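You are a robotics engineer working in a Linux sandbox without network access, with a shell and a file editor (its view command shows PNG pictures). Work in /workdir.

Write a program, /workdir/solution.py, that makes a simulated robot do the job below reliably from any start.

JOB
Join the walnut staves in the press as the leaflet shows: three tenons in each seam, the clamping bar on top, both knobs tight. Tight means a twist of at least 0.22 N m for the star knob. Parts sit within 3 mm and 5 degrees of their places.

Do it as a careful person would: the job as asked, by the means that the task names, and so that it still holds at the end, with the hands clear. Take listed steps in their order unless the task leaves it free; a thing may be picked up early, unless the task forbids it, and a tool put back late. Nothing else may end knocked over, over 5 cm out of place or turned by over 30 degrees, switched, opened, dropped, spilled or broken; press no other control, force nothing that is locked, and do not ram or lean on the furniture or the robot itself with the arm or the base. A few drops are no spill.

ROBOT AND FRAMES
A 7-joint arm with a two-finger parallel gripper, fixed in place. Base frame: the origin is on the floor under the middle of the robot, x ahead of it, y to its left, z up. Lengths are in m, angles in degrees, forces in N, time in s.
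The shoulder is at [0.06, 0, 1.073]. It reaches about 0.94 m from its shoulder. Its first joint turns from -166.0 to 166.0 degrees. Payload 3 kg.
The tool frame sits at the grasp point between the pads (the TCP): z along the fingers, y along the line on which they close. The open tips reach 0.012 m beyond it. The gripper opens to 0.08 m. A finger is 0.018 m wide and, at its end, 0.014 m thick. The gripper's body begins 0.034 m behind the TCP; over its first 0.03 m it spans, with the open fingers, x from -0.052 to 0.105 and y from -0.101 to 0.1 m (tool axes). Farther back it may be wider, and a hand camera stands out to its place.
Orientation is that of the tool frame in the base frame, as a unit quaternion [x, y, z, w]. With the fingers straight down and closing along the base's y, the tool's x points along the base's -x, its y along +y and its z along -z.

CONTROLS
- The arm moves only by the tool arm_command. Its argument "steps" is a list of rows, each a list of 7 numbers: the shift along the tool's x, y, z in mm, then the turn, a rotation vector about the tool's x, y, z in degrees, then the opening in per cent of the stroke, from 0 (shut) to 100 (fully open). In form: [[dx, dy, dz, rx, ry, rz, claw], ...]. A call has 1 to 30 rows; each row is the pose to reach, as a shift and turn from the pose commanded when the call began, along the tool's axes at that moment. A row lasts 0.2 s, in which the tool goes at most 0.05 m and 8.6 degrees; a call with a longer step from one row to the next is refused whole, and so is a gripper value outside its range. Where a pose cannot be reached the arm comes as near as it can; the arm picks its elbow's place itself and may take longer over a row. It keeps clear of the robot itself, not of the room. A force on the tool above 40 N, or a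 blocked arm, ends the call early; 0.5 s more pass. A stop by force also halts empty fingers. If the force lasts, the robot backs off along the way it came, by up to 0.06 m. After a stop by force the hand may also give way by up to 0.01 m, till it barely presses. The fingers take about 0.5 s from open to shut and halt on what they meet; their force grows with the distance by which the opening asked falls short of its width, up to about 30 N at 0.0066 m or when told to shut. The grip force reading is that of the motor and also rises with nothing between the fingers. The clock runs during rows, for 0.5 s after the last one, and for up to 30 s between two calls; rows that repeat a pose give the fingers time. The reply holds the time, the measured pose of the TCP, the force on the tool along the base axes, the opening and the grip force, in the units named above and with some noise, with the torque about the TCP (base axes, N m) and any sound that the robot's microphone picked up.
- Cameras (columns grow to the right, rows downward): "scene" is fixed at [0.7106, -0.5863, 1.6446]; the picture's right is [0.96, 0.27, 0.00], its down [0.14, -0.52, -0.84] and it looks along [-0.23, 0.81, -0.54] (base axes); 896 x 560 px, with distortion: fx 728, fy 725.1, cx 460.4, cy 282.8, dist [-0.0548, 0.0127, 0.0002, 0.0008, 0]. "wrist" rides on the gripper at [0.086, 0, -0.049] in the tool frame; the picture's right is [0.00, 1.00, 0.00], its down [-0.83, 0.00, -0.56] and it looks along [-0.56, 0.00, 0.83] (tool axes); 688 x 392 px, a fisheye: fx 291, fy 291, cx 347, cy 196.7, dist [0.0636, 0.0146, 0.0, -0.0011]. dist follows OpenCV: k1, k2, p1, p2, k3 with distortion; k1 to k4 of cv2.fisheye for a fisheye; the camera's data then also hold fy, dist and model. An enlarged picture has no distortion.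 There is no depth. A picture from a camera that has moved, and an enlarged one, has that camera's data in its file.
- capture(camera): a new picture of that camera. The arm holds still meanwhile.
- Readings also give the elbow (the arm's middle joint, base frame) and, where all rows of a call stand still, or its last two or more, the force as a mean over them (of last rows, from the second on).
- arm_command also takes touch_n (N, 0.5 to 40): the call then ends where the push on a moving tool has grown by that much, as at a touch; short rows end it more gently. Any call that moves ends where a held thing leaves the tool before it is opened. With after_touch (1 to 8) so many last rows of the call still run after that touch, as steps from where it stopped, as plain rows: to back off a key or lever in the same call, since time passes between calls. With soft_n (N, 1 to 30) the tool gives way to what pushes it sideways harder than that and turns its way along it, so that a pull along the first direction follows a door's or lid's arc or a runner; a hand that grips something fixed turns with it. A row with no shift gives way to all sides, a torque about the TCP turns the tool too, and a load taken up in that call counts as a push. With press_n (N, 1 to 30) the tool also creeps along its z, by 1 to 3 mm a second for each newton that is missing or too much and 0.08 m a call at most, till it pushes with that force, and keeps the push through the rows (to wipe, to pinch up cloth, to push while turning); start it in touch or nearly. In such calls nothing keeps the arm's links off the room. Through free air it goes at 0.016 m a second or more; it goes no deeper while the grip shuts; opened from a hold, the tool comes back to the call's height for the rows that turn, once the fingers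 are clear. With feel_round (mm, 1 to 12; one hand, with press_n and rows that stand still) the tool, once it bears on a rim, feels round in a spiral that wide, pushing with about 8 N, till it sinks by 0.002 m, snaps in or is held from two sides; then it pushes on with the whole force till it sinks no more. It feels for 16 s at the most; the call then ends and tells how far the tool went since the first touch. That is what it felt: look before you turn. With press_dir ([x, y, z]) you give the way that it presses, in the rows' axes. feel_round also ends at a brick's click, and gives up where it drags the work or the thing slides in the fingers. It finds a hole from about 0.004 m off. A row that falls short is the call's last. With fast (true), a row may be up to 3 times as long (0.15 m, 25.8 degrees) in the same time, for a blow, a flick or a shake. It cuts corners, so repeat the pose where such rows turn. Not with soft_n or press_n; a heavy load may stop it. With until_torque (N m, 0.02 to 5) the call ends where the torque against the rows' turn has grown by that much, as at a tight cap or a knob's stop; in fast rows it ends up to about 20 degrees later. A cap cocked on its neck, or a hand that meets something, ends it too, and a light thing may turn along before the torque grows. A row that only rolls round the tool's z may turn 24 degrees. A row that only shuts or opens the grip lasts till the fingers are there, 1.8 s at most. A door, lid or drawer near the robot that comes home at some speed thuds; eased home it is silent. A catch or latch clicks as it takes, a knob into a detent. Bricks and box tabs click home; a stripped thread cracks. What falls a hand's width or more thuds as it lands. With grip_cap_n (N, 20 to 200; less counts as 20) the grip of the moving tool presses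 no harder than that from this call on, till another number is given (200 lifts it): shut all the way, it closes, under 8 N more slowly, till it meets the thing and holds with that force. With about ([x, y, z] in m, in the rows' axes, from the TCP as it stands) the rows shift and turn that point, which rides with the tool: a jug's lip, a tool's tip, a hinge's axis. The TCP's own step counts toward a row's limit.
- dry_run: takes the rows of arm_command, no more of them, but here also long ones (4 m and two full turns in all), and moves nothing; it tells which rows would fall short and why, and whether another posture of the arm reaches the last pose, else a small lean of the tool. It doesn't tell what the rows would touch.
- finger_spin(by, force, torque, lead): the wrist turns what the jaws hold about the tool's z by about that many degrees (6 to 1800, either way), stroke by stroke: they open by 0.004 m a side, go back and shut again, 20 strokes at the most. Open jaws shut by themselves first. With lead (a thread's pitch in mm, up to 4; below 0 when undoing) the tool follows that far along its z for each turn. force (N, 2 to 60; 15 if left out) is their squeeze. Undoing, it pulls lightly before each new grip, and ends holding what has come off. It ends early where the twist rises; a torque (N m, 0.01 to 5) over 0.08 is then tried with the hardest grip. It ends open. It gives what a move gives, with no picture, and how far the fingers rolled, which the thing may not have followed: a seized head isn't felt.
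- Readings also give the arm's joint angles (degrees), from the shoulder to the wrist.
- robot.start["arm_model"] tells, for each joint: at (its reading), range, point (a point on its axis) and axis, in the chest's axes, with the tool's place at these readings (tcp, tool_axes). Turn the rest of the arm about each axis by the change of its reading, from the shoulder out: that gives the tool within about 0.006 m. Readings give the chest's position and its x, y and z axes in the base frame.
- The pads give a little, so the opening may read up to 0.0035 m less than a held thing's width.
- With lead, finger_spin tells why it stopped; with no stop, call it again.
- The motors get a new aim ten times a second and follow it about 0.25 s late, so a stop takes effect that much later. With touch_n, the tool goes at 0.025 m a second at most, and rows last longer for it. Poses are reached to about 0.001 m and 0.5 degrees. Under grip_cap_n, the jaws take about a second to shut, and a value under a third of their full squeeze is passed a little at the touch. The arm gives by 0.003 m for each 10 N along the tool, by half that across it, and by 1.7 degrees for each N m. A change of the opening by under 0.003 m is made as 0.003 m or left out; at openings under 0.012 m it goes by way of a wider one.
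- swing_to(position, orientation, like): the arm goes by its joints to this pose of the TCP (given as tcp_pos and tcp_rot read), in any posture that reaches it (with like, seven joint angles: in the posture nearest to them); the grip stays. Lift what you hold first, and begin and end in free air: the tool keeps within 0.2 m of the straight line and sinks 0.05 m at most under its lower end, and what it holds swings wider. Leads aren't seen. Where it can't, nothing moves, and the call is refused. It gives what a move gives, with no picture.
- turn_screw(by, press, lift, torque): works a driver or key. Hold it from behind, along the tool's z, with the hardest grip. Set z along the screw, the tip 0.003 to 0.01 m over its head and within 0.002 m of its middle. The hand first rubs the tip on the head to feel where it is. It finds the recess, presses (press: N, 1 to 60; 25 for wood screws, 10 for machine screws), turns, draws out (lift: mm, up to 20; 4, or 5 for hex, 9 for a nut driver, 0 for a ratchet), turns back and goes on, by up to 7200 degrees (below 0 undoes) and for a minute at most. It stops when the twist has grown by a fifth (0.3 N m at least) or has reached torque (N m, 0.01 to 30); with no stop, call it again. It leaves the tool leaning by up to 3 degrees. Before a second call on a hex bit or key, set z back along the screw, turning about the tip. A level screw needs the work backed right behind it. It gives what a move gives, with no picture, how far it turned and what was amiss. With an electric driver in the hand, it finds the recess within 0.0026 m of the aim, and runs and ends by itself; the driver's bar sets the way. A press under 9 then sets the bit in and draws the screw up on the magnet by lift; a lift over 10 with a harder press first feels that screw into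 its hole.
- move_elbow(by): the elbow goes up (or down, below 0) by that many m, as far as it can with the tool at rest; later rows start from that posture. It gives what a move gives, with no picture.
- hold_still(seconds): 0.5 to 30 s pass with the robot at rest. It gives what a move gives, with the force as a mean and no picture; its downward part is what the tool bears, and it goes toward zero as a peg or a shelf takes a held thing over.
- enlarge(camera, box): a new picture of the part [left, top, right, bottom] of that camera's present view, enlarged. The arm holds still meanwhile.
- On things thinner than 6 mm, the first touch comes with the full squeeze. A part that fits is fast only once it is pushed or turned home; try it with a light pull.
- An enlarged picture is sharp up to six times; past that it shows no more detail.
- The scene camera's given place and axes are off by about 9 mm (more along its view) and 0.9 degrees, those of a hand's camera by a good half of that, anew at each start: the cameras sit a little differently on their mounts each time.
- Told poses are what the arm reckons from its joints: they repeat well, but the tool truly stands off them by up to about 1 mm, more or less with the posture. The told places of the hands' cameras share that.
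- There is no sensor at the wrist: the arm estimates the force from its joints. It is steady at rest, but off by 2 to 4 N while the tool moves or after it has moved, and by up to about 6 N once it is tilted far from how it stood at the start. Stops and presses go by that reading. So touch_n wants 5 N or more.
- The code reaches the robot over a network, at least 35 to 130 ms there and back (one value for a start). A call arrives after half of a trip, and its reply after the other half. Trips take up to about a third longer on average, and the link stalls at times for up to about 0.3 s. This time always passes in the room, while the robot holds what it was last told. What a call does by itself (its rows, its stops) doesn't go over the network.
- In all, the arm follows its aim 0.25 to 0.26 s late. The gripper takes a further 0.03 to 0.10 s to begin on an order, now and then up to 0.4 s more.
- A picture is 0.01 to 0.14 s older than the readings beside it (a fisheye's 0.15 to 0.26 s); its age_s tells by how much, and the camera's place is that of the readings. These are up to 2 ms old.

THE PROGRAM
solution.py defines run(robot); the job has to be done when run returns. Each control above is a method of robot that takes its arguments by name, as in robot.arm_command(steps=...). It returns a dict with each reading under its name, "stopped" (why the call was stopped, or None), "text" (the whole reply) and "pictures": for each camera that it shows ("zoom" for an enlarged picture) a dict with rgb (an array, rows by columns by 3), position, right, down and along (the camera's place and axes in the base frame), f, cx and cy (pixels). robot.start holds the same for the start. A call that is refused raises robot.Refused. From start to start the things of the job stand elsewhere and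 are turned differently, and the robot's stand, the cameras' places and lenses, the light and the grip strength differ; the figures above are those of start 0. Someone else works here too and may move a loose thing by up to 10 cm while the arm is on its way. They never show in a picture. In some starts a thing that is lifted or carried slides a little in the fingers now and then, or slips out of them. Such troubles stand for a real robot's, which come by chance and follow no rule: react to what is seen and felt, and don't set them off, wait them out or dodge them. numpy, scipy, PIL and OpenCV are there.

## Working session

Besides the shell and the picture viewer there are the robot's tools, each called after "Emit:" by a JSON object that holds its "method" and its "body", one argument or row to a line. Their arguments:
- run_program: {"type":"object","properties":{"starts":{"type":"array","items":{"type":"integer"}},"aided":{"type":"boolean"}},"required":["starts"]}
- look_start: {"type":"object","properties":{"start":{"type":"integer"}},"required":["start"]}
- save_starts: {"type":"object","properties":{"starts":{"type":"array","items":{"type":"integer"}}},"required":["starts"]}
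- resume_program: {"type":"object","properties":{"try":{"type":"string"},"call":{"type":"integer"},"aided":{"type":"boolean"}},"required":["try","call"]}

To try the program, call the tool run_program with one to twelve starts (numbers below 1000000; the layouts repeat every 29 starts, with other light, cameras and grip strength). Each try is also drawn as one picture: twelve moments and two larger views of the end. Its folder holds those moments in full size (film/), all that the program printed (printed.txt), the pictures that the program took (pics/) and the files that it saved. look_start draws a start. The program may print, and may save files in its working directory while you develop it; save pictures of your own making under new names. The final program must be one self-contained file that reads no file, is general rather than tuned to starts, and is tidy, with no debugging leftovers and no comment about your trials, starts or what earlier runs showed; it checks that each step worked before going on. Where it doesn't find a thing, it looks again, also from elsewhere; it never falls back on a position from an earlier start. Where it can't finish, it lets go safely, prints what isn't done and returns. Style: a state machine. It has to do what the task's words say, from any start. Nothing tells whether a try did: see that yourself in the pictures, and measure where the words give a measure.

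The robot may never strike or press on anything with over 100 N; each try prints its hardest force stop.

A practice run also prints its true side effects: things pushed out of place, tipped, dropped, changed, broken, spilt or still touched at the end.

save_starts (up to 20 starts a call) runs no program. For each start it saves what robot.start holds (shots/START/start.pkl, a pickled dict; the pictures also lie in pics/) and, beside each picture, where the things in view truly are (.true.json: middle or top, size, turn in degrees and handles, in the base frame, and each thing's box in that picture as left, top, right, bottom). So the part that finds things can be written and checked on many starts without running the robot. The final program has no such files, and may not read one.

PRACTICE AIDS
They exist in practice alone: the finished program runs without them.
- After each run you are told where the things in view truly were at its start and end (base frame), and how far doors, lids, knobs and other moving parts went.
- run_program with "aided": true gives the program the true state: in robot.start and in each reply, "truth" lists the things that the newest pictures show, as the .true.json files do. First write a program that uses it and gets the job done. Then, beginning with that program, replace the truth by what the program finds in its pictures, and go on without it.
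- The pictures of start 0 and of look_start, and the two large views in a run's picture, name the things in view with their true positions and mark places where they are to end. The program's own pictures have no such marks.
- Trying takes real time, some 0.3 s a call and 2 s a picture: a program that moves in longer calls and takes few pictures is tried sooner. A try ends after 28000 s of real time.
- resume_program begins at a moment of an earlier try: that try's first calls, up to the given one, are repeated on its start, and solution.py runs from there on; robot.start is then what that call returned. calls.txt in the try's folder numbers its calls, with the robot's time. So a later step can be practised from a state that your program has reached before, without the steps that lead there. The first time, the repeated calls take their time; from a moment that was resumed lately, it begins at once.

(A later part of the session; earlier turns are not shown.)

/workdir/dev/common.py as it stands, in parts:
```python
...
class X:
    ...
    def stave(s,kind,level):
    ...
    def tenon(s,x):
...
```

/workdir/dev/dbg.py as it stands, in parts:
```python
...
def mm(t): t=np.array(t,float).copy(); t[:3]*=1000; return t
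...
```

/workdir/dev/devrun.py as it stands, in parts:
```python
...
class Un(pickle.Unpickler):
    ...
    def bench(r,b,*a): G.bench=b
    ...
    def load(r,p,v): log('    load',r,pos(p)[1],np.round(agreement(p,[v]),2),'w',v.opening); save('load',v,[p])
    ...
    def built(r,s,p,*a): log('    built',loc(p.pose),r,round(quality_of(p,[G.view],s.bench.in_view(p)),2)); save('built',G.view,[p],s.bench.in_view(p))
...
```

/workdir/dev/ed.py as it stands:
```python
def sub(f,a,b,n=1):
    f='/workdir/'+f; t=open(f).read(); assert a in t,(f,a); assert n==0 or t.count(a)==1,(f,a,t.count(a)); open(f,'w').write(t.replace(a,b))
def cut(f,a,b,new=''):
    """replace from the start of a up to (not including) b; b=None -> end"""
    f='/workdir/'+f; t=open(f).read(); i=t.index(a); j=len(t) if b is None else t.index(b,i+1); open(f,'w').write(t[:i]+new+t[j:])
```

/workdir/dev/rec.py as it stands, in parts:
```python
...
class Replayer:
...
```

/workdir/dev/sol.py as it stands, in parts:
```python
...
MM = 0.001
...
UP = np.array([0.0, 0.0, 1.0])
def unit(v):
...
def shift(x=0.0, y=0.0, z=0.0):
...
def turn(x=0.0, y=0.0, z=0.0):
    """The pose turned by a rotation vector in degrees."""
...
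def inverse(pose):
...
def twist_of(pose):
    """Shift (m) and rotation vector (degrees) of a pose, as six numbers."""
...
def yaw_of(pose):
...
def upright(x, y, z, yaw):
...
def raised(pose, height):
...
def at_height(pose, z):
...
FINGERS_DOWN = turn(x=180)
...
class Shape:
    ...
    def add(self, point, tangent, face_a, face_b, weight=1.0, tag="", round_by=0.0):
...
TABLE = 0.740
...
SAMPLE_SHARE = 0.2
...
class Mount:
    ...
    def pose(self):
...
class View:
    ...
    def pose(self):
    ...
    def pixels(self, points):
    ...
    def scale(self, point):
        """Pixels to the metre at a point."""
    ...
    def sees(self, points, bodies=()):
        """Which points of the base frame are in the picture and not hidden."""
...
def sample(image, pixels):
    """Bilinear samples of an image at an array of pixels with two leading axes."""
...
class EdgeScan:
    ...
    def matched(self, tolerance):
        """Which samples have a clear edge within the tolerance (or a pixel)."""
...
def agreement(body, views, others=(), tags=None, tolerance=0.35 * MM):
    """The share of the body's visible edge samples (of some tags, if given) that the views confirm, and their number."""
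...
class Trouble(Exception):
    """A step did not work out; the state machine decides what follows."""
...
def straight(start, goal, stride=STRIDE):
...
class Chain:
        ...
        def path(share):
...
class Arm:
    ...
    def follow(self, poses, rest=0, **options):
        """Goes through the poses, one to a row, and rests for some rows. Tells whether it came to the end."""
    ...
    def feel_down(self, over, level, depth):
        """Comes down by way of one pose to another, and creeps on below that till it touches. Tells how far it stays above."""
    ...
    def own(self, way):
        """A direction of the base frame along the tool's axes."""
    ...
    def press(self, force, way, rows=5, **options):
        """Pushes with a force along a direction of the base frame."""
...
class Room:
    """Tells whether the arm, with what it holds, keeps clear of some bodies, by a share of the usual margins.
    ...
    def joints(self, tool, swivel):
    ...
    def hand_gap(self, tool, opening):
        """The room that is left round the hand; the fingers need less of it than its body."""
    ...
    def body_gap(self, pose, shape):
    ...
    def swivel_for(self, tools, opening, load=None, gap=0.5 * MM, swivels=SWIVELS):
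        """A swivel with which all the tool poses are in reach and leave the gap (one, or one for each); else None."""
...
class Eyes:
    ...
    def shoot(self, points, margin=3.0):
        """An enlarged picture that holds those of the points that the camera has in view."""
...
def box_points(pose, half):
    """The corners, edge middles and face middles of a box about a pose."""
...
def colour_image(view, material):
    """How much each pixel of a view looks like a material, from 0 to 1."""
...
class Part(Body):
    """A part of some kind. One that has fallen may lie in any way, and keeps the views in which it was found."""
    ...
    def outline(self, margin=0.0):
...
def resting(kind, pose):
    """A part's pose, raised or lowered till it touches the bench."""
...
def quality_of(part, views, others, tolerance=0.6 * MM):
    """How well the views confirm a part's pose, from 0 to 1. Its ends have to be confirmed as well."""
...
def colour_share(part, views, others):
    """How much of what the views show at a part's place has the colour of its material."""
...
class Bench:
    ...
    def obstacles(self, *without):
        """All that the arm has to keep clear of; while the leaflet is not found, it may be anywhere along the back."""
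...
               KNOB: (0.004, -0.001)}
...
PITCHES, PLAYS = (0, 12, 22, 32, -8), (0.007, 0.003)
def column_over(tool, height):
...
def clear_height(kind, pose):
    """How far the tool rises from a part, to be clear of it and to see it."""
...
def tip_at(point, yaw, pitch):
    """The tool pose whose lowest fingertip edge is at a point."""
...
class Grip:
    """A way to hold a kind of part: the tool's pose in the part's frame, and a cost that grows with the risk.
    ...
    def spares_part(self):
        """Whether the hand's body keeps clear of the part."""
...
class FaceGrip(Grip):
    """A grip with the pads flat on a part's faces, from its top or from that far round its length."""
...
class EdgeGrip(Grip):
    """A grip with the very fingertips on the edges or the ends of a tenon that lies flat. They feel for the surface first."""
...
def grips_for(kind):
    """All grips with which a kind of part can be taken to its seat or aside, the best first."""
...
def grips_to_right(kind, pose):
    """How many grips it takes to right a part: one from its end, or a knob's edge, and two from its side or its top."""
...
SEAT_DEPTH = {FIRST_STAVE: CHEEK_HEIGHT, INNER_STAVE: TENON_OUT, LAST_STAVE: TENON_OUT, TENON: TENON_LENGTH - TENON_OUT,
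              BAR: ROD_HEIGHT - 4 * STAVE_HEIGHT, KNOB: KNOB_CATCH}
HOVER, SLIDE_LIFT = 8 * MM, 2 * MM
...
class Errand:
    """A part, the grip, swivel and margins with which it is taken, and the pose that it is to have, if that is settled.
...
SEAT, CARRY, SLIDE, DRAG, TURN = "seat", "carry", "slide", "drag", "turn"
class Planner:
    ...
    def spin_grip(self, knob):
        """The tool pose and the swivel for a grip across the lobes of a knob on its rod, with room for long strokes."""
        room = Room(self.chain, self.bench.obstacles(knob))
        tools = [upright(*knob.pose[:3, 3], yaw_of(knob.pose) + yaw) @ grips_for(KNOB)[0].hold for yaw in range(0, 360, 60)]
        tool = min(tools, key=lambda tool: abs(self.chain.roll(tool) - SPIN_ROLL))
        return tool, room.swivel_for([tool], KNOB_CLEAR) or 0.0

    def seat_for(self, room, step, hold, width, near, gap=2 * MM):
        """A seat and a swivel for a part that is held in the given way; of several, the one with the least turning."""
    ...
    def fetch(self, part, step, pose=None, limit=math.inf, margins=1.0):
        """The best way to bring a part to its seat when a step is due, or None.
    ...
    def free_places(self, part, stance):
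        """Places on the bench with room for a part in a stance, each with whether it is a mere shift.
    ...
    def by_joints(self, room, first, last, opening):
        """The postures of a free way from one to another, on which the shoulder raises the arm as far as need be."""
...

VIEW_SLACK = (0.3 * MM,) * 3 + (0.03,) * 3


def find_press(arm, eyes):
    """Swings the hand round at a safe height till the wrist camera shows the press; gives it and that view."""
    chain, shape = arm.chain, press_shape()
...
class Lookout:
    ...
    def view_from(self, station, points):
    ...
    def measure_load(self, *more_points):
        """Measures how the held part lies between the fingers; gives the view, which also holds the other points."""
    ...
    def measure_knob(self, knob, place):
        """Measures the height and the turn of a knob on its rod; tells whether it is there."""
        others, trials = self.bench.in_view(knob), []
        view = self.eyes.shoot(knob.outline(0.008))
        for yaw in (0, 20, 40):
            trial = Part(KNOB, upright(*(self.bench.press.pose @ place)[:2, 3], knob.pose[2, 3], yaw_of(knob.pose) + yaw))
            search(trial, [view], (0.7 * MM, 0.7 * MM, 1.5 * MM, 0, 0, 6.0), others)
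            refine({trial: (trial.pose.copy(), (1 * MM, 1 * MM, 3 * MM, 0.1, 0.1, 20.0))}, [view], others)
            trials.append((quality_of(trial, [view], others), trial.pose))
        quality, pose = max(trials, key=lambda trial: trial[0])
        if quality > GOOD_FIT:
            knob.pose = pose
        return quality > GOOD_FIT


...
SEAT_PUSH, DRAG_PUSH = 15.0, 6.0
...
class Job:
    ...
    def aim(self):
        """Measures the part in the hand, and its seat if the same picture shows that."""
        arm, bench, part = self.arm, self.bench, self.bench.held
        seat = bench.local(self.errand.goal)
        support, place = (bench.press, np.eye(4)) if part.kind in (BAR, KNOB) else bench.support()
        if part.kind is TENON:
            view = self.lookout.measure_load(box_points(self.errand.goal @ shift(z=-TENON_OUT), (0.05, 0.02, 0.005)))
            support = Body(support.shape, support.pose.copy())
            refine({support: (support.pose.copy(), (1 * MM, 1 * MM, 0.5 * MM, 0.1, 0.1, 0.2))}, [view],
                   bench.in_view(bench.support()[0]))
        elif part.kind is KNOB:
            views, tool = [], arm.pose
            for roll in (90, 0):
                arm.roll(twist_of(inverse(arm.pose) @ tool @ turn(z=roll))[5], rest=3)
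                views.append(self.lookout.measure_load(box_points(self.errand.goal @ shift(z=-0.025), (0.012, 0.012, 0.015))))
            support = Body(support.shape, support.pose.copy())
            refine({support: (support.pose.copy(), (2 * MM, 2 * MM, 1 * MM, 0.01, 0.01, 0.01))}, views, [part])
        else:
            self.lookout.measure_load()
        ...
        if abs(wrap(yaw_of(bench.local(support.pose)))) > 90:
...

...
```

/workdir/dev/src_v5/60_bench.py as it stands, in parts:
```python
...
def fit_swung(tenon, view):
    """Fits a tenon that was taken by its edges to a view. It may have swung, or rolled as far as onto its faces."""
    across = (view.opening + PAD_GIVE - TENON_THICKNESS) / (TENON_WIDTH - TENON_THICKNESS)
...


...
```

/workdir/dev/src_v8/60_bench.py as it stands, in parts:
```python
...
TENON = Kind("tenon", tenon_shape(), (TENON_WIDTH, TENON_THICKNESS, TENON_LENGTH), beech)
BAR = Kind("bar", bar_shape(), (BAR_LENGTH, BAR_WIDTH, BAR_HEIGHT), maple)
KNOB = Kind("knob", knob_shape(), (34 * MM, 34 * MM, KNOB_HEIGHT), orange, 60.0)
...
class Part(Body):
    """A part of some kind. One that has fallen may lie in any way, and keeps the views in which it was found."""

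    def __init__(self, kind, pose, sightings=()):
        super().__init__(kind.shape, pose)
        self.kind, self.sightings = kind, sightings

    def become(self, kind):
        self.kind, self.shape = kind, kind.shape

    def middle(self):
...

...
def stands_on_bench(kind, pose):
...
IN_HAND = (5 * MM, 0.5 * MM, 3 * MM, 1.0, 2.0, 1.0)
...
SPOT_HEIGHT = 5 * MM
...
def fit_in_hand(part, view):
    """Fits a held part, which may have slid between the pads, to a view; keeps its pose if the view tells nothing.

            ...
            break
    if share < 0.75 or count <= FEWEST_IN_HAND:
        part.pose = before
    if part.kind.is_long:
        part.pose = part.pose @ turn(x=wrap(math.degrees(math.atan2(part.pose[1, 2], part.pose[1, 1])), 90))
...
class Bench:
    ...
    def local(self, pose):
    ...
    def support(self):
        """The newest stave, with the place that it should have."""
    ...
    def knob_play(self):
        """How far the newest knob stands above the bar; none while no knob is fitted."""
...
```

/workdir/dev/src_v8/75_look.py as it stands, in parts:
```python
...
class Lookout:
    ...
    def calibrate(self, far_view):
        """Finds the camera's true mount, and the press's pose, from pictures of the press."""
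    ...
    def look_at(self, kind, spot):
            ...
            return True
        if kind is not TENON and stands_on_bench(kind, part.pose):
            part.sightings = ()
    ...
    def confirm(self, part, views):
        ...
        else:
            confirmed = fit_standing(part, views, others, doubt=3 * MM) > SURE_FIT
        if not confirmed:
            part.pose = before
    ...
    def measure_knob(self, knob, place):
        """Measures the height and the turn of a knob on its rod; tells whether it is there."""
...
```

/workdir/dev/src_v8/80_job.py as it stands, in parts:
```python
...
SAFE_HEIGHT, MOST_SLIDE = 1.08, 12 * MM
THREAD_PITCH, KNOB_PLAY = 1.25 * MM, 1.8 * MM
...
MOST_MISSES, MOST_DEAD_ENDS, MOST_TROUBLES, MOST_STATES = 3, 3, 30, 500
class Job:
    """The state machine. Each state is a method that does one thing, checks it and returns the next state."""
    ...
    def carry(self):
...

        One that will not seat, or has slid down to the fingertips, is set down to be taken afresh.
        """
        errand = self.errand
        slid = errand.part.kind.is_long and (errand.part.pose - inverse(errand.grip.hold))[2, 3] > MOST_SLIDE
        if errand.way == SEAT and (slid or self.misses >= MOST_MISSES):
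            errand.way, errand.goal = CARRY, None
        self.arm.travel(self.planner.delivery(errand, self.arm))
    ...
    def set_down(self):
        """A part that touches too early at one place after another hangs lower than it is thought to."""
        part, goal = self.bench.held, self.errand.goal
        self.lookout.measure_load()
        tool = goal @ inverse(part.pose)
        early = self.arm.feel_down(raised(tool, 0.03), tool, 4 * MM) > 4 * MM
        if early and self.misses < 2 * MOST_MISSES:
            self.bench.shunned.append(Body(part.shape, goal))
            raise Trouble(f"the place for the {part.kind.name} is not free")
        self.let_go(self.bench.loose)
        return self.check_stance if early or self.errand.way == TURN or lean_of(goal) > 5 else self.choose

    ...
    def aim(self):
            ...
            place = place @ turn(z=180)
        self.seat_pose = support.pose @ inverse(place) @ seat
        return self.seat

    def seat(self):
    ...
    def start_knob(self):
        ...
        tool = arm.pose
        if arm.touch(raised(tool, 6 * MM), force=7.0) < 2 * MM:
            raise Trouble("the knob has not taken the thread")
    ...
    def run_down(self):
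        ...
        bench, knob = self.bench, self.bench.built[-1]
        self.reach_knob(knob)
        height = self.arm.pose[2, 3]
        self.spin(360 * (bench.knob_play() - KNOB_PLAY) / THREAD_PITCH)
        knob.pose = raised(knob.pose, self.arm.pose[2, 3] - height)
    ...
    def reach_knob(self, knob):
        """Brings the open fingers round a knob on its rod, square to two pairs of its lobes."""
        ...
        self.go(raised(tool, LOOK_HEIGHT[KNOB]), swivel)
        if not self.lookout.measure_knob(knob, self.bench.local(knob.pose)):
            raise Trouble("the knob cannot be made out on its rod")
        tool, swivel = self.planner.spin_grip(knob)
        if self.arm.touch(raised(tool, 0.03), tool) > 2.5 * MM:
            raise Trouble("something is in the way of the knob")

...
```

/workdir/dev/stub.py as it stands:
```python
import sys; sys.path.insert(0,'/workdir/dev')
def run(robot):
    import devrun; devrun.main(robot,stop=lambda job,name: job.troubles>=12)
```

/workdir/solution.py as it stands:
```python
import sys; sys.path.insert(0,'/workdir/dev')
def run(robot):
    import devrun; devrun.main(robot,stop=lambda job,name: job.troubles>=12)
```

```bash
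cd /workdir; cat > /tmp/e.py <<'E'
from ed import *
f='src/60_bench.py'
sub(f,'''    """A part of some kind. One that has fallen may lie in any way, and keeps the views in which it was found."""

    def __init__(self, kind, pose, sightings=()):
        super().__init__(kind.shape, pose)
        self.kind, self.sightings = kind, sightings
''','''    """A part of some kind. One that has fallen may lie in any way, and keeps the views in which it was found.

    It is in doubt while it cannot be made out between the fingers.
    """

    def __init__(self, kind, pose, sightings=()):
        super().__init__(kind.shape, pose)
        self.kind, self.sightings, self.in_doubt = kind, sightings, False
''')
sub(f,'''    if share < 0.75 or count <= FEWEST_IN_HAND:
        part.pose = before
''','''    part.in_doubt = share < 0.75 or count <= FEWEST_IN_HAND
    if part.in_doubt:
        part.pose = before
''')
sub(f,'''to a view; keeps its pose if the view tells nothing.''','''to a view.''')
sub(f,'GOOD_FIT, SURE_FIT, FEWEST_IN_HAND = 0.55, 0.68, 35','GOOD_FIT, SURE_FIT, EXACT_FIT = 0.55, 0.68, 0.87\nFEWEST_IN_HAND = 35')
f='src/75_look.py'
sub(f,'doubt=3 * MM) > SURE_FIT\n        if not confirmed','doubt=3 * MM) > (EXACT_FIT if part.kind is KNOB else SURE_FIT)\n        if not confirmed')
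sub(f,'if kind is not TENON and stands_on_bench(kind, part.pose):','if kind is BAR and stands_on_bench(kind, part.pose):')
f='src/80_job.py'
sub(f,'''        One that will not seat, or has slid down to the fingertips, is set down to be taken afresh.
        """
        errand = self.errand
        slid = errand.part.kind.is_long and (errand.part.pose - inverse(errand.grip.hold))[2, 3] > MOST_SLIDE
        if errand.way == SEAT and (slid or self.misses >= MOST_MISSES):
''','''        One that is in doubt, has slid down to the fingertips or will not seat is set down, to be taken afresh.
        """
        errand, part = self.errand, self.bench.held
        slid = part.kind.is_long and (part.pose - inverse(errand.grip.hold))[2, 3] > MOST_SLIDE
        if errand.way == SEAT and (part.in_doubt or slid or self.misses >= MOST_MISSES):
''')
sub(f,'''        """A part that touches too early at one place after another hangs lower than it is thought to."""
''','')
sub(f,'''        early = self.arm.feel_down(raised(tool, 0.03), tool, 4 * MM) > 4 * MM
        if early and self.misses < 2 * MOST_MISSES:
''','''        if self.arm.feel_down(raised(tool, 0.03), tool, 4 * MM) > 4 * MM and not part.in_doubt:
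''')
sub(f,'if early or self.errand.way','if part.in_doubt or self.errand.way')
sub(f,'''        self.seat_pose = support.pose @ inverse(place) @ seat
        return self.seat
''','''        self.seat_pose = support.pose @ inverse(place) @ seat
        return self.carry if part.in_doubt else self.seat
''')
sub(f,'''force=7.0) < 2 * MM:''','''force=7.0) < 4 * MM:''')
sub(f,'''        self.reach_knob(knob)
        height = self.arm.pose[2, 3]
''','''        self.reach_knob(knob)
        height = self.arm.pose[2, 3]
''')
sub(f,'''        if not self.lookout.measure_knob(knob, self.bench.local(knob.pose)):
            raise Trouble("the knob cannot be made out on its rod")
''','''        if not self.lookout.measure_knob(knob, self.bench.local(knob.pose)):
            if self.bench.knob_play() > 2 * KNOB_PLAY:
                self.bench.built.pop()
            raise Trouble("the knob cannot be made out on its rod")
''')
E
PYTHONPATH=dev python3 /tmp/e.py; ./build.sh; cat > /tmp/d.py <<'E'
import sys; sys.path.insert(0,'/workdir/dev')
from snap import *
import rec
r=rec.Replayer('runs/041_start178',stop=18)
def w(view,body,f=sol.lock_on):
    ok=f(view,body); print('lock',ok,agreement(body,[view],tolerance=0.7*MM)); return ok
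sol.lock_on=w
def rf(priors,views,*a,f=sol.refine,**k):
    f(priors,views,*a,**k)
    if k.get('mount'): print(mm(twist_of(k['mount'].error)),[np.round(agreement(list(priors)[0],[v]),2) for v in views], mm(twist_of(list(priors)[0].pose)))
sol.refine=rf
job=Job(r)
try: job.calibrate()
except Trouble as e: print(e)
E
python3 /tmp/d.py
```

```text
lock True (np.float64(0.9168627450980392), np.int64(912))
lock True (np.float64(1.0), np.int64(354))
lock True (np.float64(0.9919839679358717), np.int64(354))
lock True (np.float64(1.0), np.int64(125))
lock True (np.float64(0.984375), np.int64(300))
lock True (np.float64(0.9963963963963964), np.int64(407))
lock True (np.float64(0.9819494584837545), np.int64(405))
lock True (np.float64(0.9910313901345291), np.int64(300))
lock True (np.float64(1.0), np.int64(122))
[-1.547  1.619 -2.098 -0.317  0.08   0.518] [array([  0.92, 912.  ]), array([  0.6, 380. ]), array([  0.6, 365. ]), array([  1., 124.]), array([  0.98, 300.  ]), array([  0.97, 407.  ]), array([  0.96, 408.  ]), array([  0.98, 300.  ]), array([  0.95, 126.  ])] [320.579 545.234 757.975  -0.013  -0.103 -45.037]
the pictures of the press do not agree
```

```bash
cd /workdir; cat > /tmp/e.py <<'E'
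from ed import *
f='src/60_bench.py'
sub(f,'''    """

    def __init__(self, kind, pose, sightings=()):
        super().__init__(kind.shape, pose)
        self.kind, self.sightings, self.in_doubt = kind, sightings, False
''','''    """

    in_doubt = False

    def __init__(self, kind, pose, sightings=()):
        super().__init__(kind.shape, pose)
        self.kind, self.sightings = kind, sightings
''')
E
PYTHONPATH=dev python3 /tmp/e.py; ./build.sh; dev/mkres.sh 041_start160 583_choose 'job.troubles>=5 or name=="run_down"'
```

```text
(no output)
```

Emit:
{"method": "resume_program", "body": {
  "try": "041_start160",
  "call": 583
}}

```text
start 160: the program ran to its end; ended at 1534 s after 100 calls; force stops 0; side effects: none; picture: runs/042_start160/film.png
truly, at the start (base frame, m): outer walnut stave middle [0.084, 0.599, 0.768], turned 58.0 degrees; small loose tenon middle [0.469, 0.219, 0.772], turned -79.0 degrees; small loose tenon middle [0.516, 0.228, 0.772], turned -79.0 degrees; small loose tenon middle [0.563, 0.237, 0.772], turned -79.0 degrees; inner walnut stave middle [-0.044, 0.769, 0.768], turned 7.0 degrees; small loose tenon middle [0.477, 0.178, 0.772], turned -79.0 degrees; small loose tenon middle [0.524, 0.187, 0.772], turned -79.0 degrees; small loose tenon middle [0.571, 0.196, 0.772], turned -79.0 degrees; inner walnut stave middle [0.404, 0.096, 0.768], turned -51.0 degrees; small loose tenon middle [0.484, 0.137, 0.772], turned -79.0 degrees; small loose tenon middle [0.532, 0.146, 0.772], turned -79.0 degrees; small loose tenon middle [0.579, 0.155, 0.772], turned -79.0 degrees; outer walnut stave middle [0.056, 0.682, 0.768], turned 46.0 degrees; maple clamping bar middle [0.246, 0.372, 0.751], turned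 131.0 degrees; star knob middle [0.409, 0.625, 0.751], turned -125.0 degrees; star knob middle [0.48, 0.476, 0.751], turned 120.0 degrees
truly, at the end (base frame, m): outer walnut stave middle [0.32, 0.475, 0.786], turned -45.0 degrees; inner walnut stave middle [0.32, 0.476, 0.842], turned -45.0 degrees; inner walnut stave middle [0.32, 0.476, 0.898], turned -45.0 degrees; outer walnut stave middle [0.32, 0.477, 0.954], turned -45.0 degrees; maple clamping bar middle [0.32, 0.474, 0.993], turned 135.0 degrees; star knob middle [0.443, 0.352, 1.017], turned -166.0 degrees; star knob middle [0.197, 0.598, 1.017], turned 116.0 degrees; tenon holder middle [0.524, 0.187, 0.752], turned -79.0 degrees
stopped on purpose
real 166s, of that in calls 148s, 100 calls
sim time 1533.6
```

```bash
cd /workdir; W=190 dev/lg 042_start160 | grep -v "stop:" | head -60; awk 'length>120 {print FILENAME":"FNR": "$0}' src/*.py
```

```text
[583 1247s] choose
[583 1247s] errand seat knob Face at [275 197.5 4.9 0 0 -9.5] lean0 o0 slant0 l0 sw-25 m1.0 cost0.0 -> [174 0 276 0 0 60]
[583 1247s] approach
[589 1260s] confirm False [275 197.5 4.9 0 0 -9.5] 0.61
[589 1260s] look_again
[603 1282s] fallen knob [275 197.5 -6.6] (array([274.3, 196.8, 4.7, 32.4, 45.3, 101.7]), 48, (0.93))
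[603 1282s] choose
[603 1282s] errand seat knob Face at [274.3 196.8 4.7 32.4 45.3 101.7] lean48 o0 slant46 l-13 sw0 m1.0 cost3.8 -> [174 0 276 0 0 -30]
[603 1282s] approach
[610 1305s] confirm True [274.2 196.3 4 31.9 46.7 101.1] 0.98
[610 1305s] grasp
[611 1310s] touch [0 -0.3 0.4 0.1 0.1 0] F [3.2, 1.8, -0.5] w 0.0601
[612 1311s] lift
[613 1313s] check_load
[614 1313s] load None [1.53 0.77 1.07 2.65 11.47 0.87] [0.99 167] w 0.0403
[614 1313s] carry
[614 1313s] deliver carry [286.9 191.4 6.6 7.4 10.3 -71] lean 12 slant 3 sw 0.0 miny -170.0
[617 1329s] set_down
[618 1329s] load None [1.46 0.88 1.09 1.95 10.53 3.42] [0.99 166] w 0.04
[619 1336s] touch [-0.7 -0.6 -3.7 -0.1 0.4 0.3] F [1.6, 1.3, 1.1] w 0.04
[621 1339s] check_stance
[621 1339s] survey
[639 1363s] leaflet [-314.9 150.4 -11.3 59.9 0.6 0.4]
[639 1363s] stock knob [285.5 199.4 5 0 0 48.6] 0.86
[639 1363s] stock rack [350.1 -57.4 7.6 -0.1 -0.1 145.6] 0.99
[642 1371s] rack [349.3 -56.9 7.2 -0.1 0 145.7] []
[642 1371s] choose
[642 1371s] errand seat knob Face at [285.5 199.4 5 0 0 48.6] lean0 o0 slant0 l0 sw-25 m1.0 cost0.0 -> [174 0 276 0 0 60]
[642 1371s] approach
[649 1384s] confirm True [282 198.5 5.2 0 0 48.5] 0.98
[649 1384s] grasp
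[650 1388s] touch [0.7 -0.1 -0.1 -0.2 -0.4 0] F [-1.1, 1.5, 2.0] w 0.0508
[651 1389s] lift
[652 1391s] check_load
[653 1391s] load None [-0.44 0.04 -0.52 -0.05 -0.41 -0.07] [0.99 161] w 0.0366
[653 1391s] carry
[653 1391s] deliver seat [174 0 276 0 0 60] lean 0 slant 0 sw 0.0 miny 0
[659 1402s] aim
[661 1404s] load None [-0.47 0.05 -0.53 -0.08 -0.32 0.02] [0.97 161] w 0.0366
[663 1408s] load None [-0.47 0.04 -0.53 0.03 -0.32 -0.33] [0.97 162] w 0.0366
[663 1408s] seat
[665 1414s] touch [0.4 0.1 -3.8 0.1 0.1 -0.1] F [2.7, 3.0, 2.0] w 0.0366
[665 1414s] start_knob
[667 1419s] touch [0 0 6 0 0 0] F [1.4, 2.3, -1.4] w 0.0366
[670 1423s] run_down
[673 1427s] built [174.6 1.5 276.2 0 -0.1 -59.6] True 0.99
[674 1432s] touch [0.4 0.1 0 -0.2 0.1 0.1] F [3.1, 0.9, 0.7] w 0.0508
[683 1534s] built [173.8 0.8 270.8 -0.1 0 -1.2] True 0.99
src/20_shapes.py:22:         fields = dict(point=point, tangent=tangent, face_a=face_a, face_b=face_b, weight=weight, tag=tag, round=round_by)
src/20_shapes.py:42:         self.add(points, tangent, outward if face is None else face, face if wall is None else unit(outward + wall * UP), **how)
src/25_parts.py:22:     """A stave with mortises in its top, its underside or both. A part's frame lies in the middle of its top, x along it."""
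src/30_vision.py:155:         local, points, pixels, along, self.scale = local[keep], points[keep], pixels[keep], unit(ahead[keep]), scale[keep]
src/30_vision.py:222:         moves = np.vstack([seeds, seeds[dice.integers(len(seeds), size=count)] + dice.normal(size=(count, 6)) * spread * size])
src/30_vision.py:253:         off = np.concatenate([twist_of(inverse(expected) @ getattr(owner, name)) for owner, name, expected, _ in unknowns])
src/30_vision.py:261:                 weight = SAMPLE_SHARE * scan.weight * strength / noise ** 2 / (1 + ((offset - slope @ move) / width) ** 2) ** 2
src/30_vision.py:270:     """The share of the body's visible edge samples (of some tags, if given) that the views confirm, and their number."""
src/30_vision.py:274:         good, total, count = good + weight @ scan.matched(tolerance), total + weight.sum(), count + np.count_nonzero(weight)
src/30_vision.py:279:     """The body's visible edge samples that lie exactly on strong edges of a view count for it, the others against it."""
src/30_vision.py:289:     """Gives the view the slack with which the body appears where the picture shows it; tells whether that has worked."""
src/40_arm.py:78:         return math.hypot(*crown[:2]) > 0.15 and math.hypot(math.sqrt(crown @ crown - along ** 2) - 0.088, along) < 0.715
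src/40_arm.py:89:             error = np.r_[pose[:3, 3] - tool[:3, 3], 0.3 * Rotation.from_matrix(pose[:3, :3] @ tool[:3, :3].T).as_rotvec()]
src/40_arm.py:126:         return np.vstack([np.column_stack([np.linspace(start, end, 6), np.full(6, radius)]) for start, end, radius in capsules])
src/40_arm.py:180:         """Comes down by way of one pose to another, and creeps on below that till it touches. Tells how far it stays above."""
src/40_arm.py:243:         """Rolls the hand back if its joint has come to a stop, and fetches the elbow, which strays when that happens."""
src/45_room.py:27:         their_faces = np.abs(np.einsum("nmi,mij->nmj", apart, turned)) - theirs - np.einsum("ni,mij->nmj", mine[:, 0], size)
src/45_room.py:60:         """The room that is left round the wrist and the forearm; negative for a pose out of reach, which has no joints."""
src/45_room.py:67:         return self.hand_gap(tool, opening) >= gap and (load is None or self.body_gap(tool @ load.pose, load.shape) >= gap)
src/55_find.py:9:     """Red against green and green against blue, as logarithms, and the brightness against the greater part of the view."""
src/55_find.py:16:     tint = np.vstack([tints(view)[0][(view.rgb.min(axis=2) > 30) & (view.rgb.max(axis=2) < 245)][::7] for view in views])
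src/60_bench.py:149:     shares = np.concatenate([sample(colour_image(view, part.kind.material), view.pixels(points[None]))[0, view.sees(points, others)]
src/60_bench.py:202:         fits = [least_squares(misfit, np.zeros(6), x_scale=[MM] * 3 + [3] * 3, loss="soft_l1", max_nfev=20, args=[start])
src/60_bench.py:212:         part = Part(kind, raised(resting(kind, upright(*spot, yaw) @ turn(x=tilt) @ inverse(kind.centre)), level - TABLE))
src/60_bench.py:228:     parts = [part for part in parts if quality_of(part, views, others) > SURE_FIT and colour_share(part, views, others) > 0.5]
src/60_bench.py:250:     side, place, height, offset = np.meshgrid((1, -1), (-1, 0, 1), np.linspace(3, 10, 8), np.linspace(-4, 4, 41), indexing="ij")
src/60_bench.py:339:         return part.kind is kind is not KNOB and np.linalg.norm(pose[:3, 3]) < 2.5 * MM and abs(pose[0, 0]) * pose[2, 2] > 0.99
src/65_grips.py:4: GRIP_DEPTHS = {**dict.fromkeys(STAVES, (0.016, 0.008, 0.002)), TENON: (0.004, 0.001), BAR: (0.007, 0.002, -0.004, -0.009),
src/65_grips.py:70:         self.hold = kind.centre @ turn(x=face) @ upright(offset, 0, height / 2 - depth, yaw) @ FINGERS_DOWN @ turn(y=pitch)
src/65_grips.py:81:     """A grip with the very fingertips on the edges or the ends of a tenon that lies flat. They feel for the surface first."""
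src/65_grips.py:86:         self.hold = TENON.centre @ turn(z=face) @ turn(x=-90) @ turn(z=yaw + 90) @ tip_at((along, 0, -1.5 * MM), 0, pitch)
src/65_grips.py:110:     choices = itertools.product(offsets, GRIP_DEPTHS[kind], range(0, 360, 15 if kind is KNOB else 180), PITCHES, leans, PLAYS)
src/65_grips.py:157:     grips = filter(Grip.spares_part, (EdgeGrip(*choice) if kind is TENON else FaceGrip(kind, *choice) for choice in choices))
src/70_plan.py:35:         return sum(np.abs(tool - other)[:3, 3].max() < 2 * MM and np.abs(tool - other).max() < 0.04 for other in self.failed) > 1
src/70_plan.py:56:             errands = list(filter(None, (self.fetch(part, due, margins=margins) for part in standing if part.kind is kind)))
src/70_plan.py:101:         """Those of the grips with which a part at a pose can be reached and lifted, each with a swivel and the margins."""
src/70_plan.py:103:         beside = Room(self.chain, [body for body in obstacles if body not in (self.bench.surroundings, self.bench.rack)])
src/70_plan.py:124:         tools = [upright(*knob.pose[:3, 3], yaw_of(knob.pose) + yaw) @ grips_for(KNOB)[0].hold for yaw in range(0, 360, 60)]
src/70_plan.py:192:         places = [(place @ stance, shifted) for place, shifted in self.free_places(part, stance) if shifted or can_carry]
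src/70_plan.py:238:         return Errand(part, take, pose, CARRY) if grip.firm and room.swivel_for(column, grip.opening) is not None else None
src/70_plan.py:248:             errand.goal, swivel = self.seat_for(room, len(self.bench.built), hold, width, arm.pose, gap=0.0) or (None, None)
src/70_plan.py:249:             route = swivel is not None and self.route(arm, raised(errand.goal @ hold, SEAT_DEPTH[part.kind] + 2 * HOVER), swivel)
src/70_plan.py:255:             swivel = room.swivel_for(column_over(pose @ hold, clear_height(part.kind, pose)), width + 0.014, gap=-0.5 * MM)
src/70_plan.py:294:             postures = all(hub is not None for hub in hubs) and self.by_joints(room, *map(room.joints, hubs, swivels), opening)
src/75_look.py:71:         """Checks all loose things against new pictures and finds those that are missing, from other sides if need be."""
src/75_look.py:73:         for back, aslant, slants in ((0.0, 0, (28, 20, 12, 36, 44)), (0.08, 45, (14, 22, 30, 40)), (-0.08, -45, (22, 14, 30, 40))):
src/75_look.py:106:         """Checks and completes the parts that stand on the bench. Gives the new staves, whose kinds are not yet known."""
src/75_look.py:108:         for part in [part for part in (*bench.loose, bench.rack) if part and part.kind is not TENON and not part.sightings]:
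src/75_look.py:231:             views += [self.view_from(station, box_points(end, (0.04, 0.035, 0.02))) for station in itertools.islice(stations, 1)]
src/75_look.py:241:         """Measures a loose part from close above it, with any other views. Tells whether it is still about where it was."""
src/75_look.py:298:             trial = Part(KNOB, upright(*(self.bench.press.pose @ place)[:2, 3], knob.pose[2, 3], yaw_of(knob.pose) + yaw))
src/80_job.py:149:         arm.follow(straight(arm.pose, at_height(goal, arm.pose[2, 3]), 0.006), press_n=DRAG_PUSH, press_dir=arm.own(-UP))
src/80_job.py:196:                 views.append(self.lookout.measure_load(box_points(self.errand.goal @ shift(z=-0.025), (0.012, 0.012, 0.015))))
src/80_job.py:264:         tool, back = stave.pose @ self.errand.grip.hold, shift(*-bench.local(stave.pose)[0, 3] * bench.press.pose[:3, 0])
```

```bash
cd /workdir; cp -r src dev/src_v9; cat > /tmp/e.py <<'E'
from ed import *
def S(f,a,b): sub('src/'+f+'.py',a,b)
f='20_shapes'
S(f,'''face_b=face_b, weight=weight, tag=tag, round=round_by)''','''face_b=face_b, weight=weight, tag=tag,
                      round=round_by)''')
S(f,'''        self.add(points, tangent, outward if face is None else face, face if wall is None else unit(outward + wall * UP), **how)''',
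'''        chamfer = face if wall is None else unit(outward + wall * UP)
        self.add(points, tangent, outward if face is None else face, chamfer, **how)''')
S('25_parts',"""A stave with mortises in its top, its underside or both. A part's frame lies in the middle of its top, x along it.""",
"""A stave with mortises above, below or both. A part's frame lies in the middle of its top, x along it.""")
f='30_vision'
S(f,'''        local, points, pixels, along, self.scale = local[keep], points[keep], pixels[keep], unit(ahead[keep]), scale[keep]
''','''        local, points, pixels, self.scale = local[keep], points[keep], pixels[keep], scale[keep]
        along = unit(ahead[keep])
''')
S(f,'''        moves = np.vstack([seeds, seeds[dice.integers(len(seeds), size=count)] + dice.normal(size=(count, 6)) * spread * size])
''','''        parents = seeds[dice.integers(len(seeds), size=count)]
        moves = np.vstack([seeds, parents + dice.normal(size=(count, 6)) * spread * size])
''')
S(f,'''        off = np.concatenate([twist_of(inverse(expected) @ getattr(owner, name)) for owner, name, expected, _ in unknowns])''',
'''        off = np.concatenate([twist_of(inverse(expected) @ getattr(owner, name))
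                              for owner, name, expected, _ in unknowns])''')
S(f,'''                weight = SAMPLE_SHARE * scan.weight * strength / noise ** 2 / (1 + ((offset - slope @ move) / width) ** 2) ** 2
''','''                trust = 1 / (1 + ((offset - slope @ move) / width) ** 2) ** 2
                weight = SAMPLE_SHARE * scan.weight * strength * trust / noise ** 2
''')
S(f,"""The share of the body's visible edge samples (of some tags, if given) that the views confirm, and their number.""",
"""The share of the body's visible edge samples (or of those with some tags) that is confirmed, and their count.""")
S(f,'''        good, total, count = good + weight @ scan.matched(tolerance), total + weight.sum(), count + np.count_nonzero(weight)
''','''        good += weight @ scan.matched(tolerance)
        total += weight.sum()
        count += np.count_nonzero(weight)
''')
S(f,"""The body's visible edge samples that lie exactly on strong edges of a view count for it, the others against it.""",
"""Visible edge samples that lie exactly on strong edges of a view count for the body, the others against it.""")
S(f,"""Gives the view the slack with which the body appears where the picture shows it; tells whether that has worked.""",
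"""Gives the view the slack with which the body appears where the picture shows it; tells whether that worked.""")
f='40_arm'
S(f,'''        return math.hypot(*crown[:2]) > 0.15 and math.hypot(math.sqrt(crown @ crown - along ** 2) - 0.088, along) < 0.715
''','''        aside = math.sqrt(crown @ crown - along ** 2)
        return math.hypot(*crown[:2]) > 0.15 and math.hypot(aside - 0.088, along) < 0.715
''')
S(f,'''            error = np.r_[pose[:3, 3] - tool[:3, 3], 0.3 * Rotation.from_matrix(pose[:3, :3] @ tool[:3, :3].T).as_rotvec()]
''','''            askew = Rotation.from_matrix(pose[:3, :3] @ tool[:3, :3].T).as_rotvec()
            error = np.r_[pose[:3, 3] - tool[:3, 3], 0.3 * askew]
''')
S(f,'''np.full(6, radius)]) for start, end, radius in capsules])''','''np.full(6, radius)])
                          for start, end, radius in capsules])''')
S(f,"""Comes down by way of one pose to another, and creeps on below that till it touches. Tells how far it stays above.""",
"""Comes down by way of one pose to another and creeps on till it touches. Tells how far it stays above.""")
S(f,"""Rolls the hand back if its joint has come to a stop, and fetches the elbow, which strays when that happens.""",
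"""Rolls the hand back if its joint has come to a stop, and fetches the elbow, which then strays.""")
f='45_room'
S(f,'''        their_faces = np.abs(np.einsum("nmi,mij->nmj", apart, turned)) - theirs - np.einsum("ni,mij->nmj", mine[:, 0], size)''',
'''        their_faces = (np.abs(np.einsum("nmi,mij->nmj", apart, turned)) - theirs
                       - np.einsum("ni,mij->nmj", mine[:, 0], size))''')
S(f,"""The room that is left round the wrist and the forearm; negative for a pose out of reach, which has no joints.""",
"""The room that is left round the wrist and the forearm; negative for a pose out of reach (no joints).""")
S(f,'''        return self.hand_gap(tool, opening) >= gap and (load is None or self.body_gap(tool @ load.pose, load.shape) >= gap)''',
'''        return (self.hand_gap(tool, opening) >= gap
                and (load is None or self.body_gap(tool @ load.pose, load.shape) >= gap))''')
f='55_find'
S(f,"""and the brightness against the greater part of the view.""","""and the brightness against most of the view.""")
S(f,'''(view.rgb.max(axis=2) < 245)][::7] for view in views])''','''(view.rgb.max(axis=2) < 245)][::7]
                      for view in views])''')
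f='60_bench'
S(f,'''    shares = np.concatenate([sample(colour_image(view, part.kind.material), view.pixels(points[None]))[0, view.sees(points, others)]
                             for view in views])
''','''    colours = [sample(colour_image(view, part.kind.material), view.pixels(points[None]))[0] for view in views]
    shares = np.concatenate([colour[view.sees(points, others)] for colour, view in zip(colours, views)])
''')
S(f,'''        fits = [least_squares(misfit, np.zeros(6), x_scale=[MM] * 3 + [3] * 3, loss="soft_l1", max_nfev=20, args=[start])
                for start in starts]''','''        fits = [least_squares(misfit, np.zeros(6), x_scale=[MM] * 3 + [3] * 3, loss="soft_l1", max_nfev=20,
                              args=[start]) for start in starts]''')
S(f,'''        part = Part(kind, raised(resting(kind, upright(*spot, yaw) @ turn(x=tilt) @ inverse(kind.centre)), level - TABLE))
''','''        on_bench = resting(kind, upright(*spot, yaw) @ turn(x=tilt) @ inverse(kind.centre))
        part = Part(kind, raised(on_bench, level - TABLE))
''')
S(f,'''    parts = [part for part in parts if quality_of(part, views, others) > SURE_FIT and colour_share(part, views, others) > 0.5]''',
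'''    parts = [part for part in parts
             if quality_of(part, views, others) > SURE_FIT and colour_share(part, views, others) > 0.5]''')
S(f,'''np.linspace(-4, 4, 41), indexing="ij")''','''np.linspace(-4, 4, 41),
                                              indexing="ij")''')
S(f,'''        return part.kind is kind is not KNOB and np.linalg.norm(pose[:3, 3]) < 2.5 * MM and abs(pose[0, 0]) * pose[2, 2] > 0.99''',
'''        in_seat = np.linalg.norm(pose[:3, 3]) < 2.5 * MM and abs(pose[0, 0]) * pose[2, 2] > 0.99
        return in_seat and part.kind is kind and kind is not KNOB''')
f='65_grips'
S(f,''' BAR: (0.007, 0.002, -0.004, -0.009),
               KNOB''','''
               BAR: (0.007, 0.002, -0.004, -0.009), KNOB''')
S(f,'''        self.hold = kind.centre @ turn(x=face) @ upright(offset, 0, height / 2 - depth, yaw) @ FINGERS_DOWN @ turn(y=pitch)''',
'''        self.hold = (kind.centre @ turn(x=face) @ upright(offset, 0, height / 2 - depth, yaw)
                     @ FINGERS_DOWN @ turn(y=pitch))''')
S(f,"""A grip with the very fingertips on the edges or the ends of a tenon that lies flat. They feel for the surface first.""",
"""A grip with the very fingertips on the edges or the ends of a flat-lying tenon. They feel for the surface.""")
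S(f,'''        self.hold = TENON.centre @ turn(z=face) @ turn(x=-90) @ turn(z=yaw + 90) @ tip_at((along, 0, -1.5 * MM), 0, pitch)''',
'''        flat = TENON.centre @ turn(z=face) @ turn(x=-90)
        self.hold = flat @ turn(z=yaw + 90) @ tip_at((along, 0, -1.5 * MM), 0, pitch)''')
S(f,'''    choices = itertools.product(offsets, GRIP_DEPTHS[kind], range(0, 360, 15 if kind is KNOB else 180), PITCHES, leans, PLAYS)''',
'''    yaws = range(0, 360, 15 if kind is KNOB else 180)
    choices = itertools.product(offsets, GRIP_DEPTHS[kind], yaws, PITCHES, leans, PLAYS)''')
S(f,'''    grips = filter(Grip.spares_part, (EdgeGrip(*choice) if kind is TENON else FaceGrip(kind, *choice) for choice in choices))
    return [(grip, grip.risk + cost, grips_to_right(kind, settled)) for grip in grips
''','''    grips = (EdgeGrip(*choice) if kind is TENON else FaceGrip(kind, *choice) for choice in choices)
    return [(grip, grip.risk + cost, grips_to_right(kind, settled)) for grip in grips if grip.spares_part()
''')
f='70_plan'
S(f,'''        return sum(np.abs(tool - other)[:3, 3].max() < 2 * MM and np.abs(tool - other).max() < 0.04 for other in self.failed) > 1''',
'''        gaps = [np.abs(tool - other) for other in self.failed]
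        return sum(gap[:3, 3].max() < 2 * MM and gap.max() < 0.04 for gap in gaps) > 1''')
S(f,'''            errands = list(filter(None, (self.fetch(part, due, margins=margins) for part in standing if part.kind is kind)))
''','''            errands = [errand for part in standing
                       if part.kind is kind and (errand := self.fetch(part, due, margins=margins))]
''')
S(f,"""Those of the grips with which a part at a pose can be reached and lifted, each with a swivel and the margins.""",
"""The grips with which a part at a pose can be reached and lifted, each with a swivel and the margins.""")
S(f,'''        beside = Room(self.chain, [body for body in obstacles if body not in (self.bench.surroundings, self.bench.rack)])
''','''        bearers = self.bench.surroundings, self.bench.rack
        beside = Room(self.chain, [body for body in obstacles if body not in bearers])
''')
S(f,'''        room = Room(self.chain, self.bench.obstacles(knob))
        tools = [upright(*knob.pose[:3, 3], yaw_of(knob.pose) + yaw) @ grips_for(KNOB)[0].hold for yaw in range(0, 360, 60)]''',
'''        room, hold = Room(self.chain, self.bench.obstacles(knob)), grips_for(KNOB)[0].hold
        tools = [upright(*knob.pose[:3, 3], yaw_of(knob.pose) + yaw) @ hold for yaw in range(0, 360, 60)]''')
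S(f,'''in self.free_places(part, stance) if shifted or can_carry]''','''in self.free_places(part, stance)
                  if shifted or can_carry]''')
S(f,'''        return Errand(part, take, pose, CARRY) if grip.firm and room.swivel_for(column, grip.opening) is not None else None''',
'''        if grip.firm and room.swivel_for(column, grip.opening) is not None:
            return Errand(part, take, pose, CARRY)
        return None''')
S(f,'''            errand.goal, swivel = self.seat_for(room, len(self.bench.built), hold, width, arm.pose, gap=0.0) or (None, None)
            route = swivel is not None and self.route(arm, raised(errand.goal @ hold, SEAT_DEPTH[part.kind] + 2 * HOVER), swivel)
''','''            seating = self.seat_for(room, len(self.bench.built), hold, width, arm.pose, gap=0.0)
            errand.goal, swivel = seating or (None, None)
            route = seating and self.route(arm, raised(errand.goal @ hold, SEAT_DEPTH[part.kind] + 2 * HOVER), swivel)
''')
S(f,'''            swivel = room.swivel_for(column_over(pose @ hold, clear_height(part.kind, pose)), width + 0.014, gap=-0.5 * MM)
''','''            column = column_over(pose @ hold, clear_height(part.kind, pose))
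            swivel = room.swivel_for(column, width + 0.014, gap=-0.5 * MM)
''')
S(f,'''            postures = all(hub is not None for hub in hubs) and self.by_joints(room, *map(room.joints, hubs, swivels), opening)''',
'''            postures = (all(hub is not None for hub in hubs)
                        and self.by_joints(room, *map(room.joints, hubs, swivels), opening))''')
f='75_look'
S(f,"""Checks all loose things against new pictures and finds those that are missing, from other sides if need be.""",
"""Checks all loose things against new pictures and finds the missing ones, from other sides if need be.""")
S(f,'''        for back, aslant, slants in ((0.0, 0, (28, 20, 12, 36, 44)), (0.08, 45, (14, 22, 30, 40)), (-0.08, -45, (22, 14, 30, 40))):''',
'''        for back, aslant, slants in SURVEY_PASSES:''')
S(f,'''VIEW_SLACK = (0.3 * MM,) * 3 + (0.03,) * 3
''','''VIEW_SLACK = (0.3 * MM,) * 3 + (0.03,) * 3

# Each pass along the bench: how far behind the press the camera aims, how far aslant it looks, and its slants.
SURVEY_PASSES = ((0.0, 0, (28, 20, 12, 36, 44)), (0.08, 45, (14, 22, 30, 40)), (-0.08, -45, (22, 14, 30, 40)))
''')
S(f,"""Checks and completes the parts that stand on the bench. Gives the new staves, whose kinds are not yet known.""",
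"""Checks and completes the parts that stand on the bench. Gives the new staves, of kinds yet unknown.""")
S(f,'''        for part in [part for part in (*bench.loose, bench.rack) if part and part.kind is not TENON and not part.sightings]:
''','''        for part in (*bench.loose, bench.rack):
            if not part or part.kind is TENON or part.sightings:
                continue
''')
S(f,'''            views += [self.view_from(station, box_points(end, (0.04, 0.035, 0.02))) for station in itertools.islice(stations, 1)]''',
'''            for station in itertools.islice(stations, 1):
                views.append(self.view_from(station, box_points(end, (0.04, 0.035, 0.02))))''')
S(f,"""Measures a loose part from close above it, with any other views. Tells whether it is still about where it was.""",
"""Measures a loose part from close above it, with any other views. Tells whether it is still as it was.""")
S(f,'''        view = self.eyes.shoot(knob.outline(0.008))
''','''        view, rod = self.eyes.shoot(knob.outline(0.008)), (self.bench.press.pose @ place)[:2, 3]
''')
S(f,'''upright(*(self.bench.press.pose @ place)[:2, 3], knob.pose[2, 3]''','''upright(*rod, knob.pose[2, 3]''')
f='80_job'
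S(f,'''        arm.follow(straight(arm.pose, at_height(goal, arm.pose[2, 3]), 0.006), press_n=DRAG_PUSH, press_dir=arm.own(-UP))
''','''        way = straight(arm.pose, at_height(goal, arm.pose[2, 3]), 0.006)
        arm.follow(way, press_n=DRAG_PUSH, press_dir=arm.own(-UP))
''')
S(f,'''            views, tool = [], arm.pose
''','''            views, tool, rod_tip = [], arm.pose, box_points(self.errand.goal @ shift(z=-0.025), (0.012, 0.012, 0.015))
''')
S(f,'''measure_load(box_points(self.errand.goal @ shift(z=-0.025), (0.012, 0.012, 0.015))))''','''measure_load(rod_tip))''')
S(f,'''        tool, back = stave.pose @ self.errand.grip.hold, shift(*-bench.local(stave.pose)[0, 3] * bench.press.pose[:3, 0])
''','''        tool = stave.pose @ self.errand.grip.hold
        back = shift(*-bench.local(stave.pose)[0, 3] * bench.press.pose[:3, 0])
''')
E
PYTHONPATH=dev python3 /tmp/e.py; ./build.sh; awk 'length>120 {print FILENAME":"FNR": "$0}' src/*.py; python3 -m pyflakes dev/sol.py 2>&1 | head; cat build.sh; python3 dev/t_plan.py 19 15; cp dev/stub.py solution.py
```

```text
python3.13: No module named pyflakes
#!/bin/bash
cd /workdir && python3 - <<'P'
import glob,re
t='\n\n\n'.join(open(f).read().strip('\n') for f in sorted(glob.glob('src/*.py')))+'\n'
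open('dev/sol.py','w').write(t)
P
19 [baro-36p-8l-13d-4 carry 0.00,0.07>0.12,0.19,0] firsto-18y-21 tenons25 tenons25 innero-18 inner last  bars-25 knob knob (17s, 438 rows)
15 [knob carry -0.04,0.17>0.24,0.19,0] [knobs-25 carry 0.11,0.11>0.16,0.20,165] first inner innery-21 last  barl7d2 knobs-25H knobs-25H (57s, 424 rows)
```

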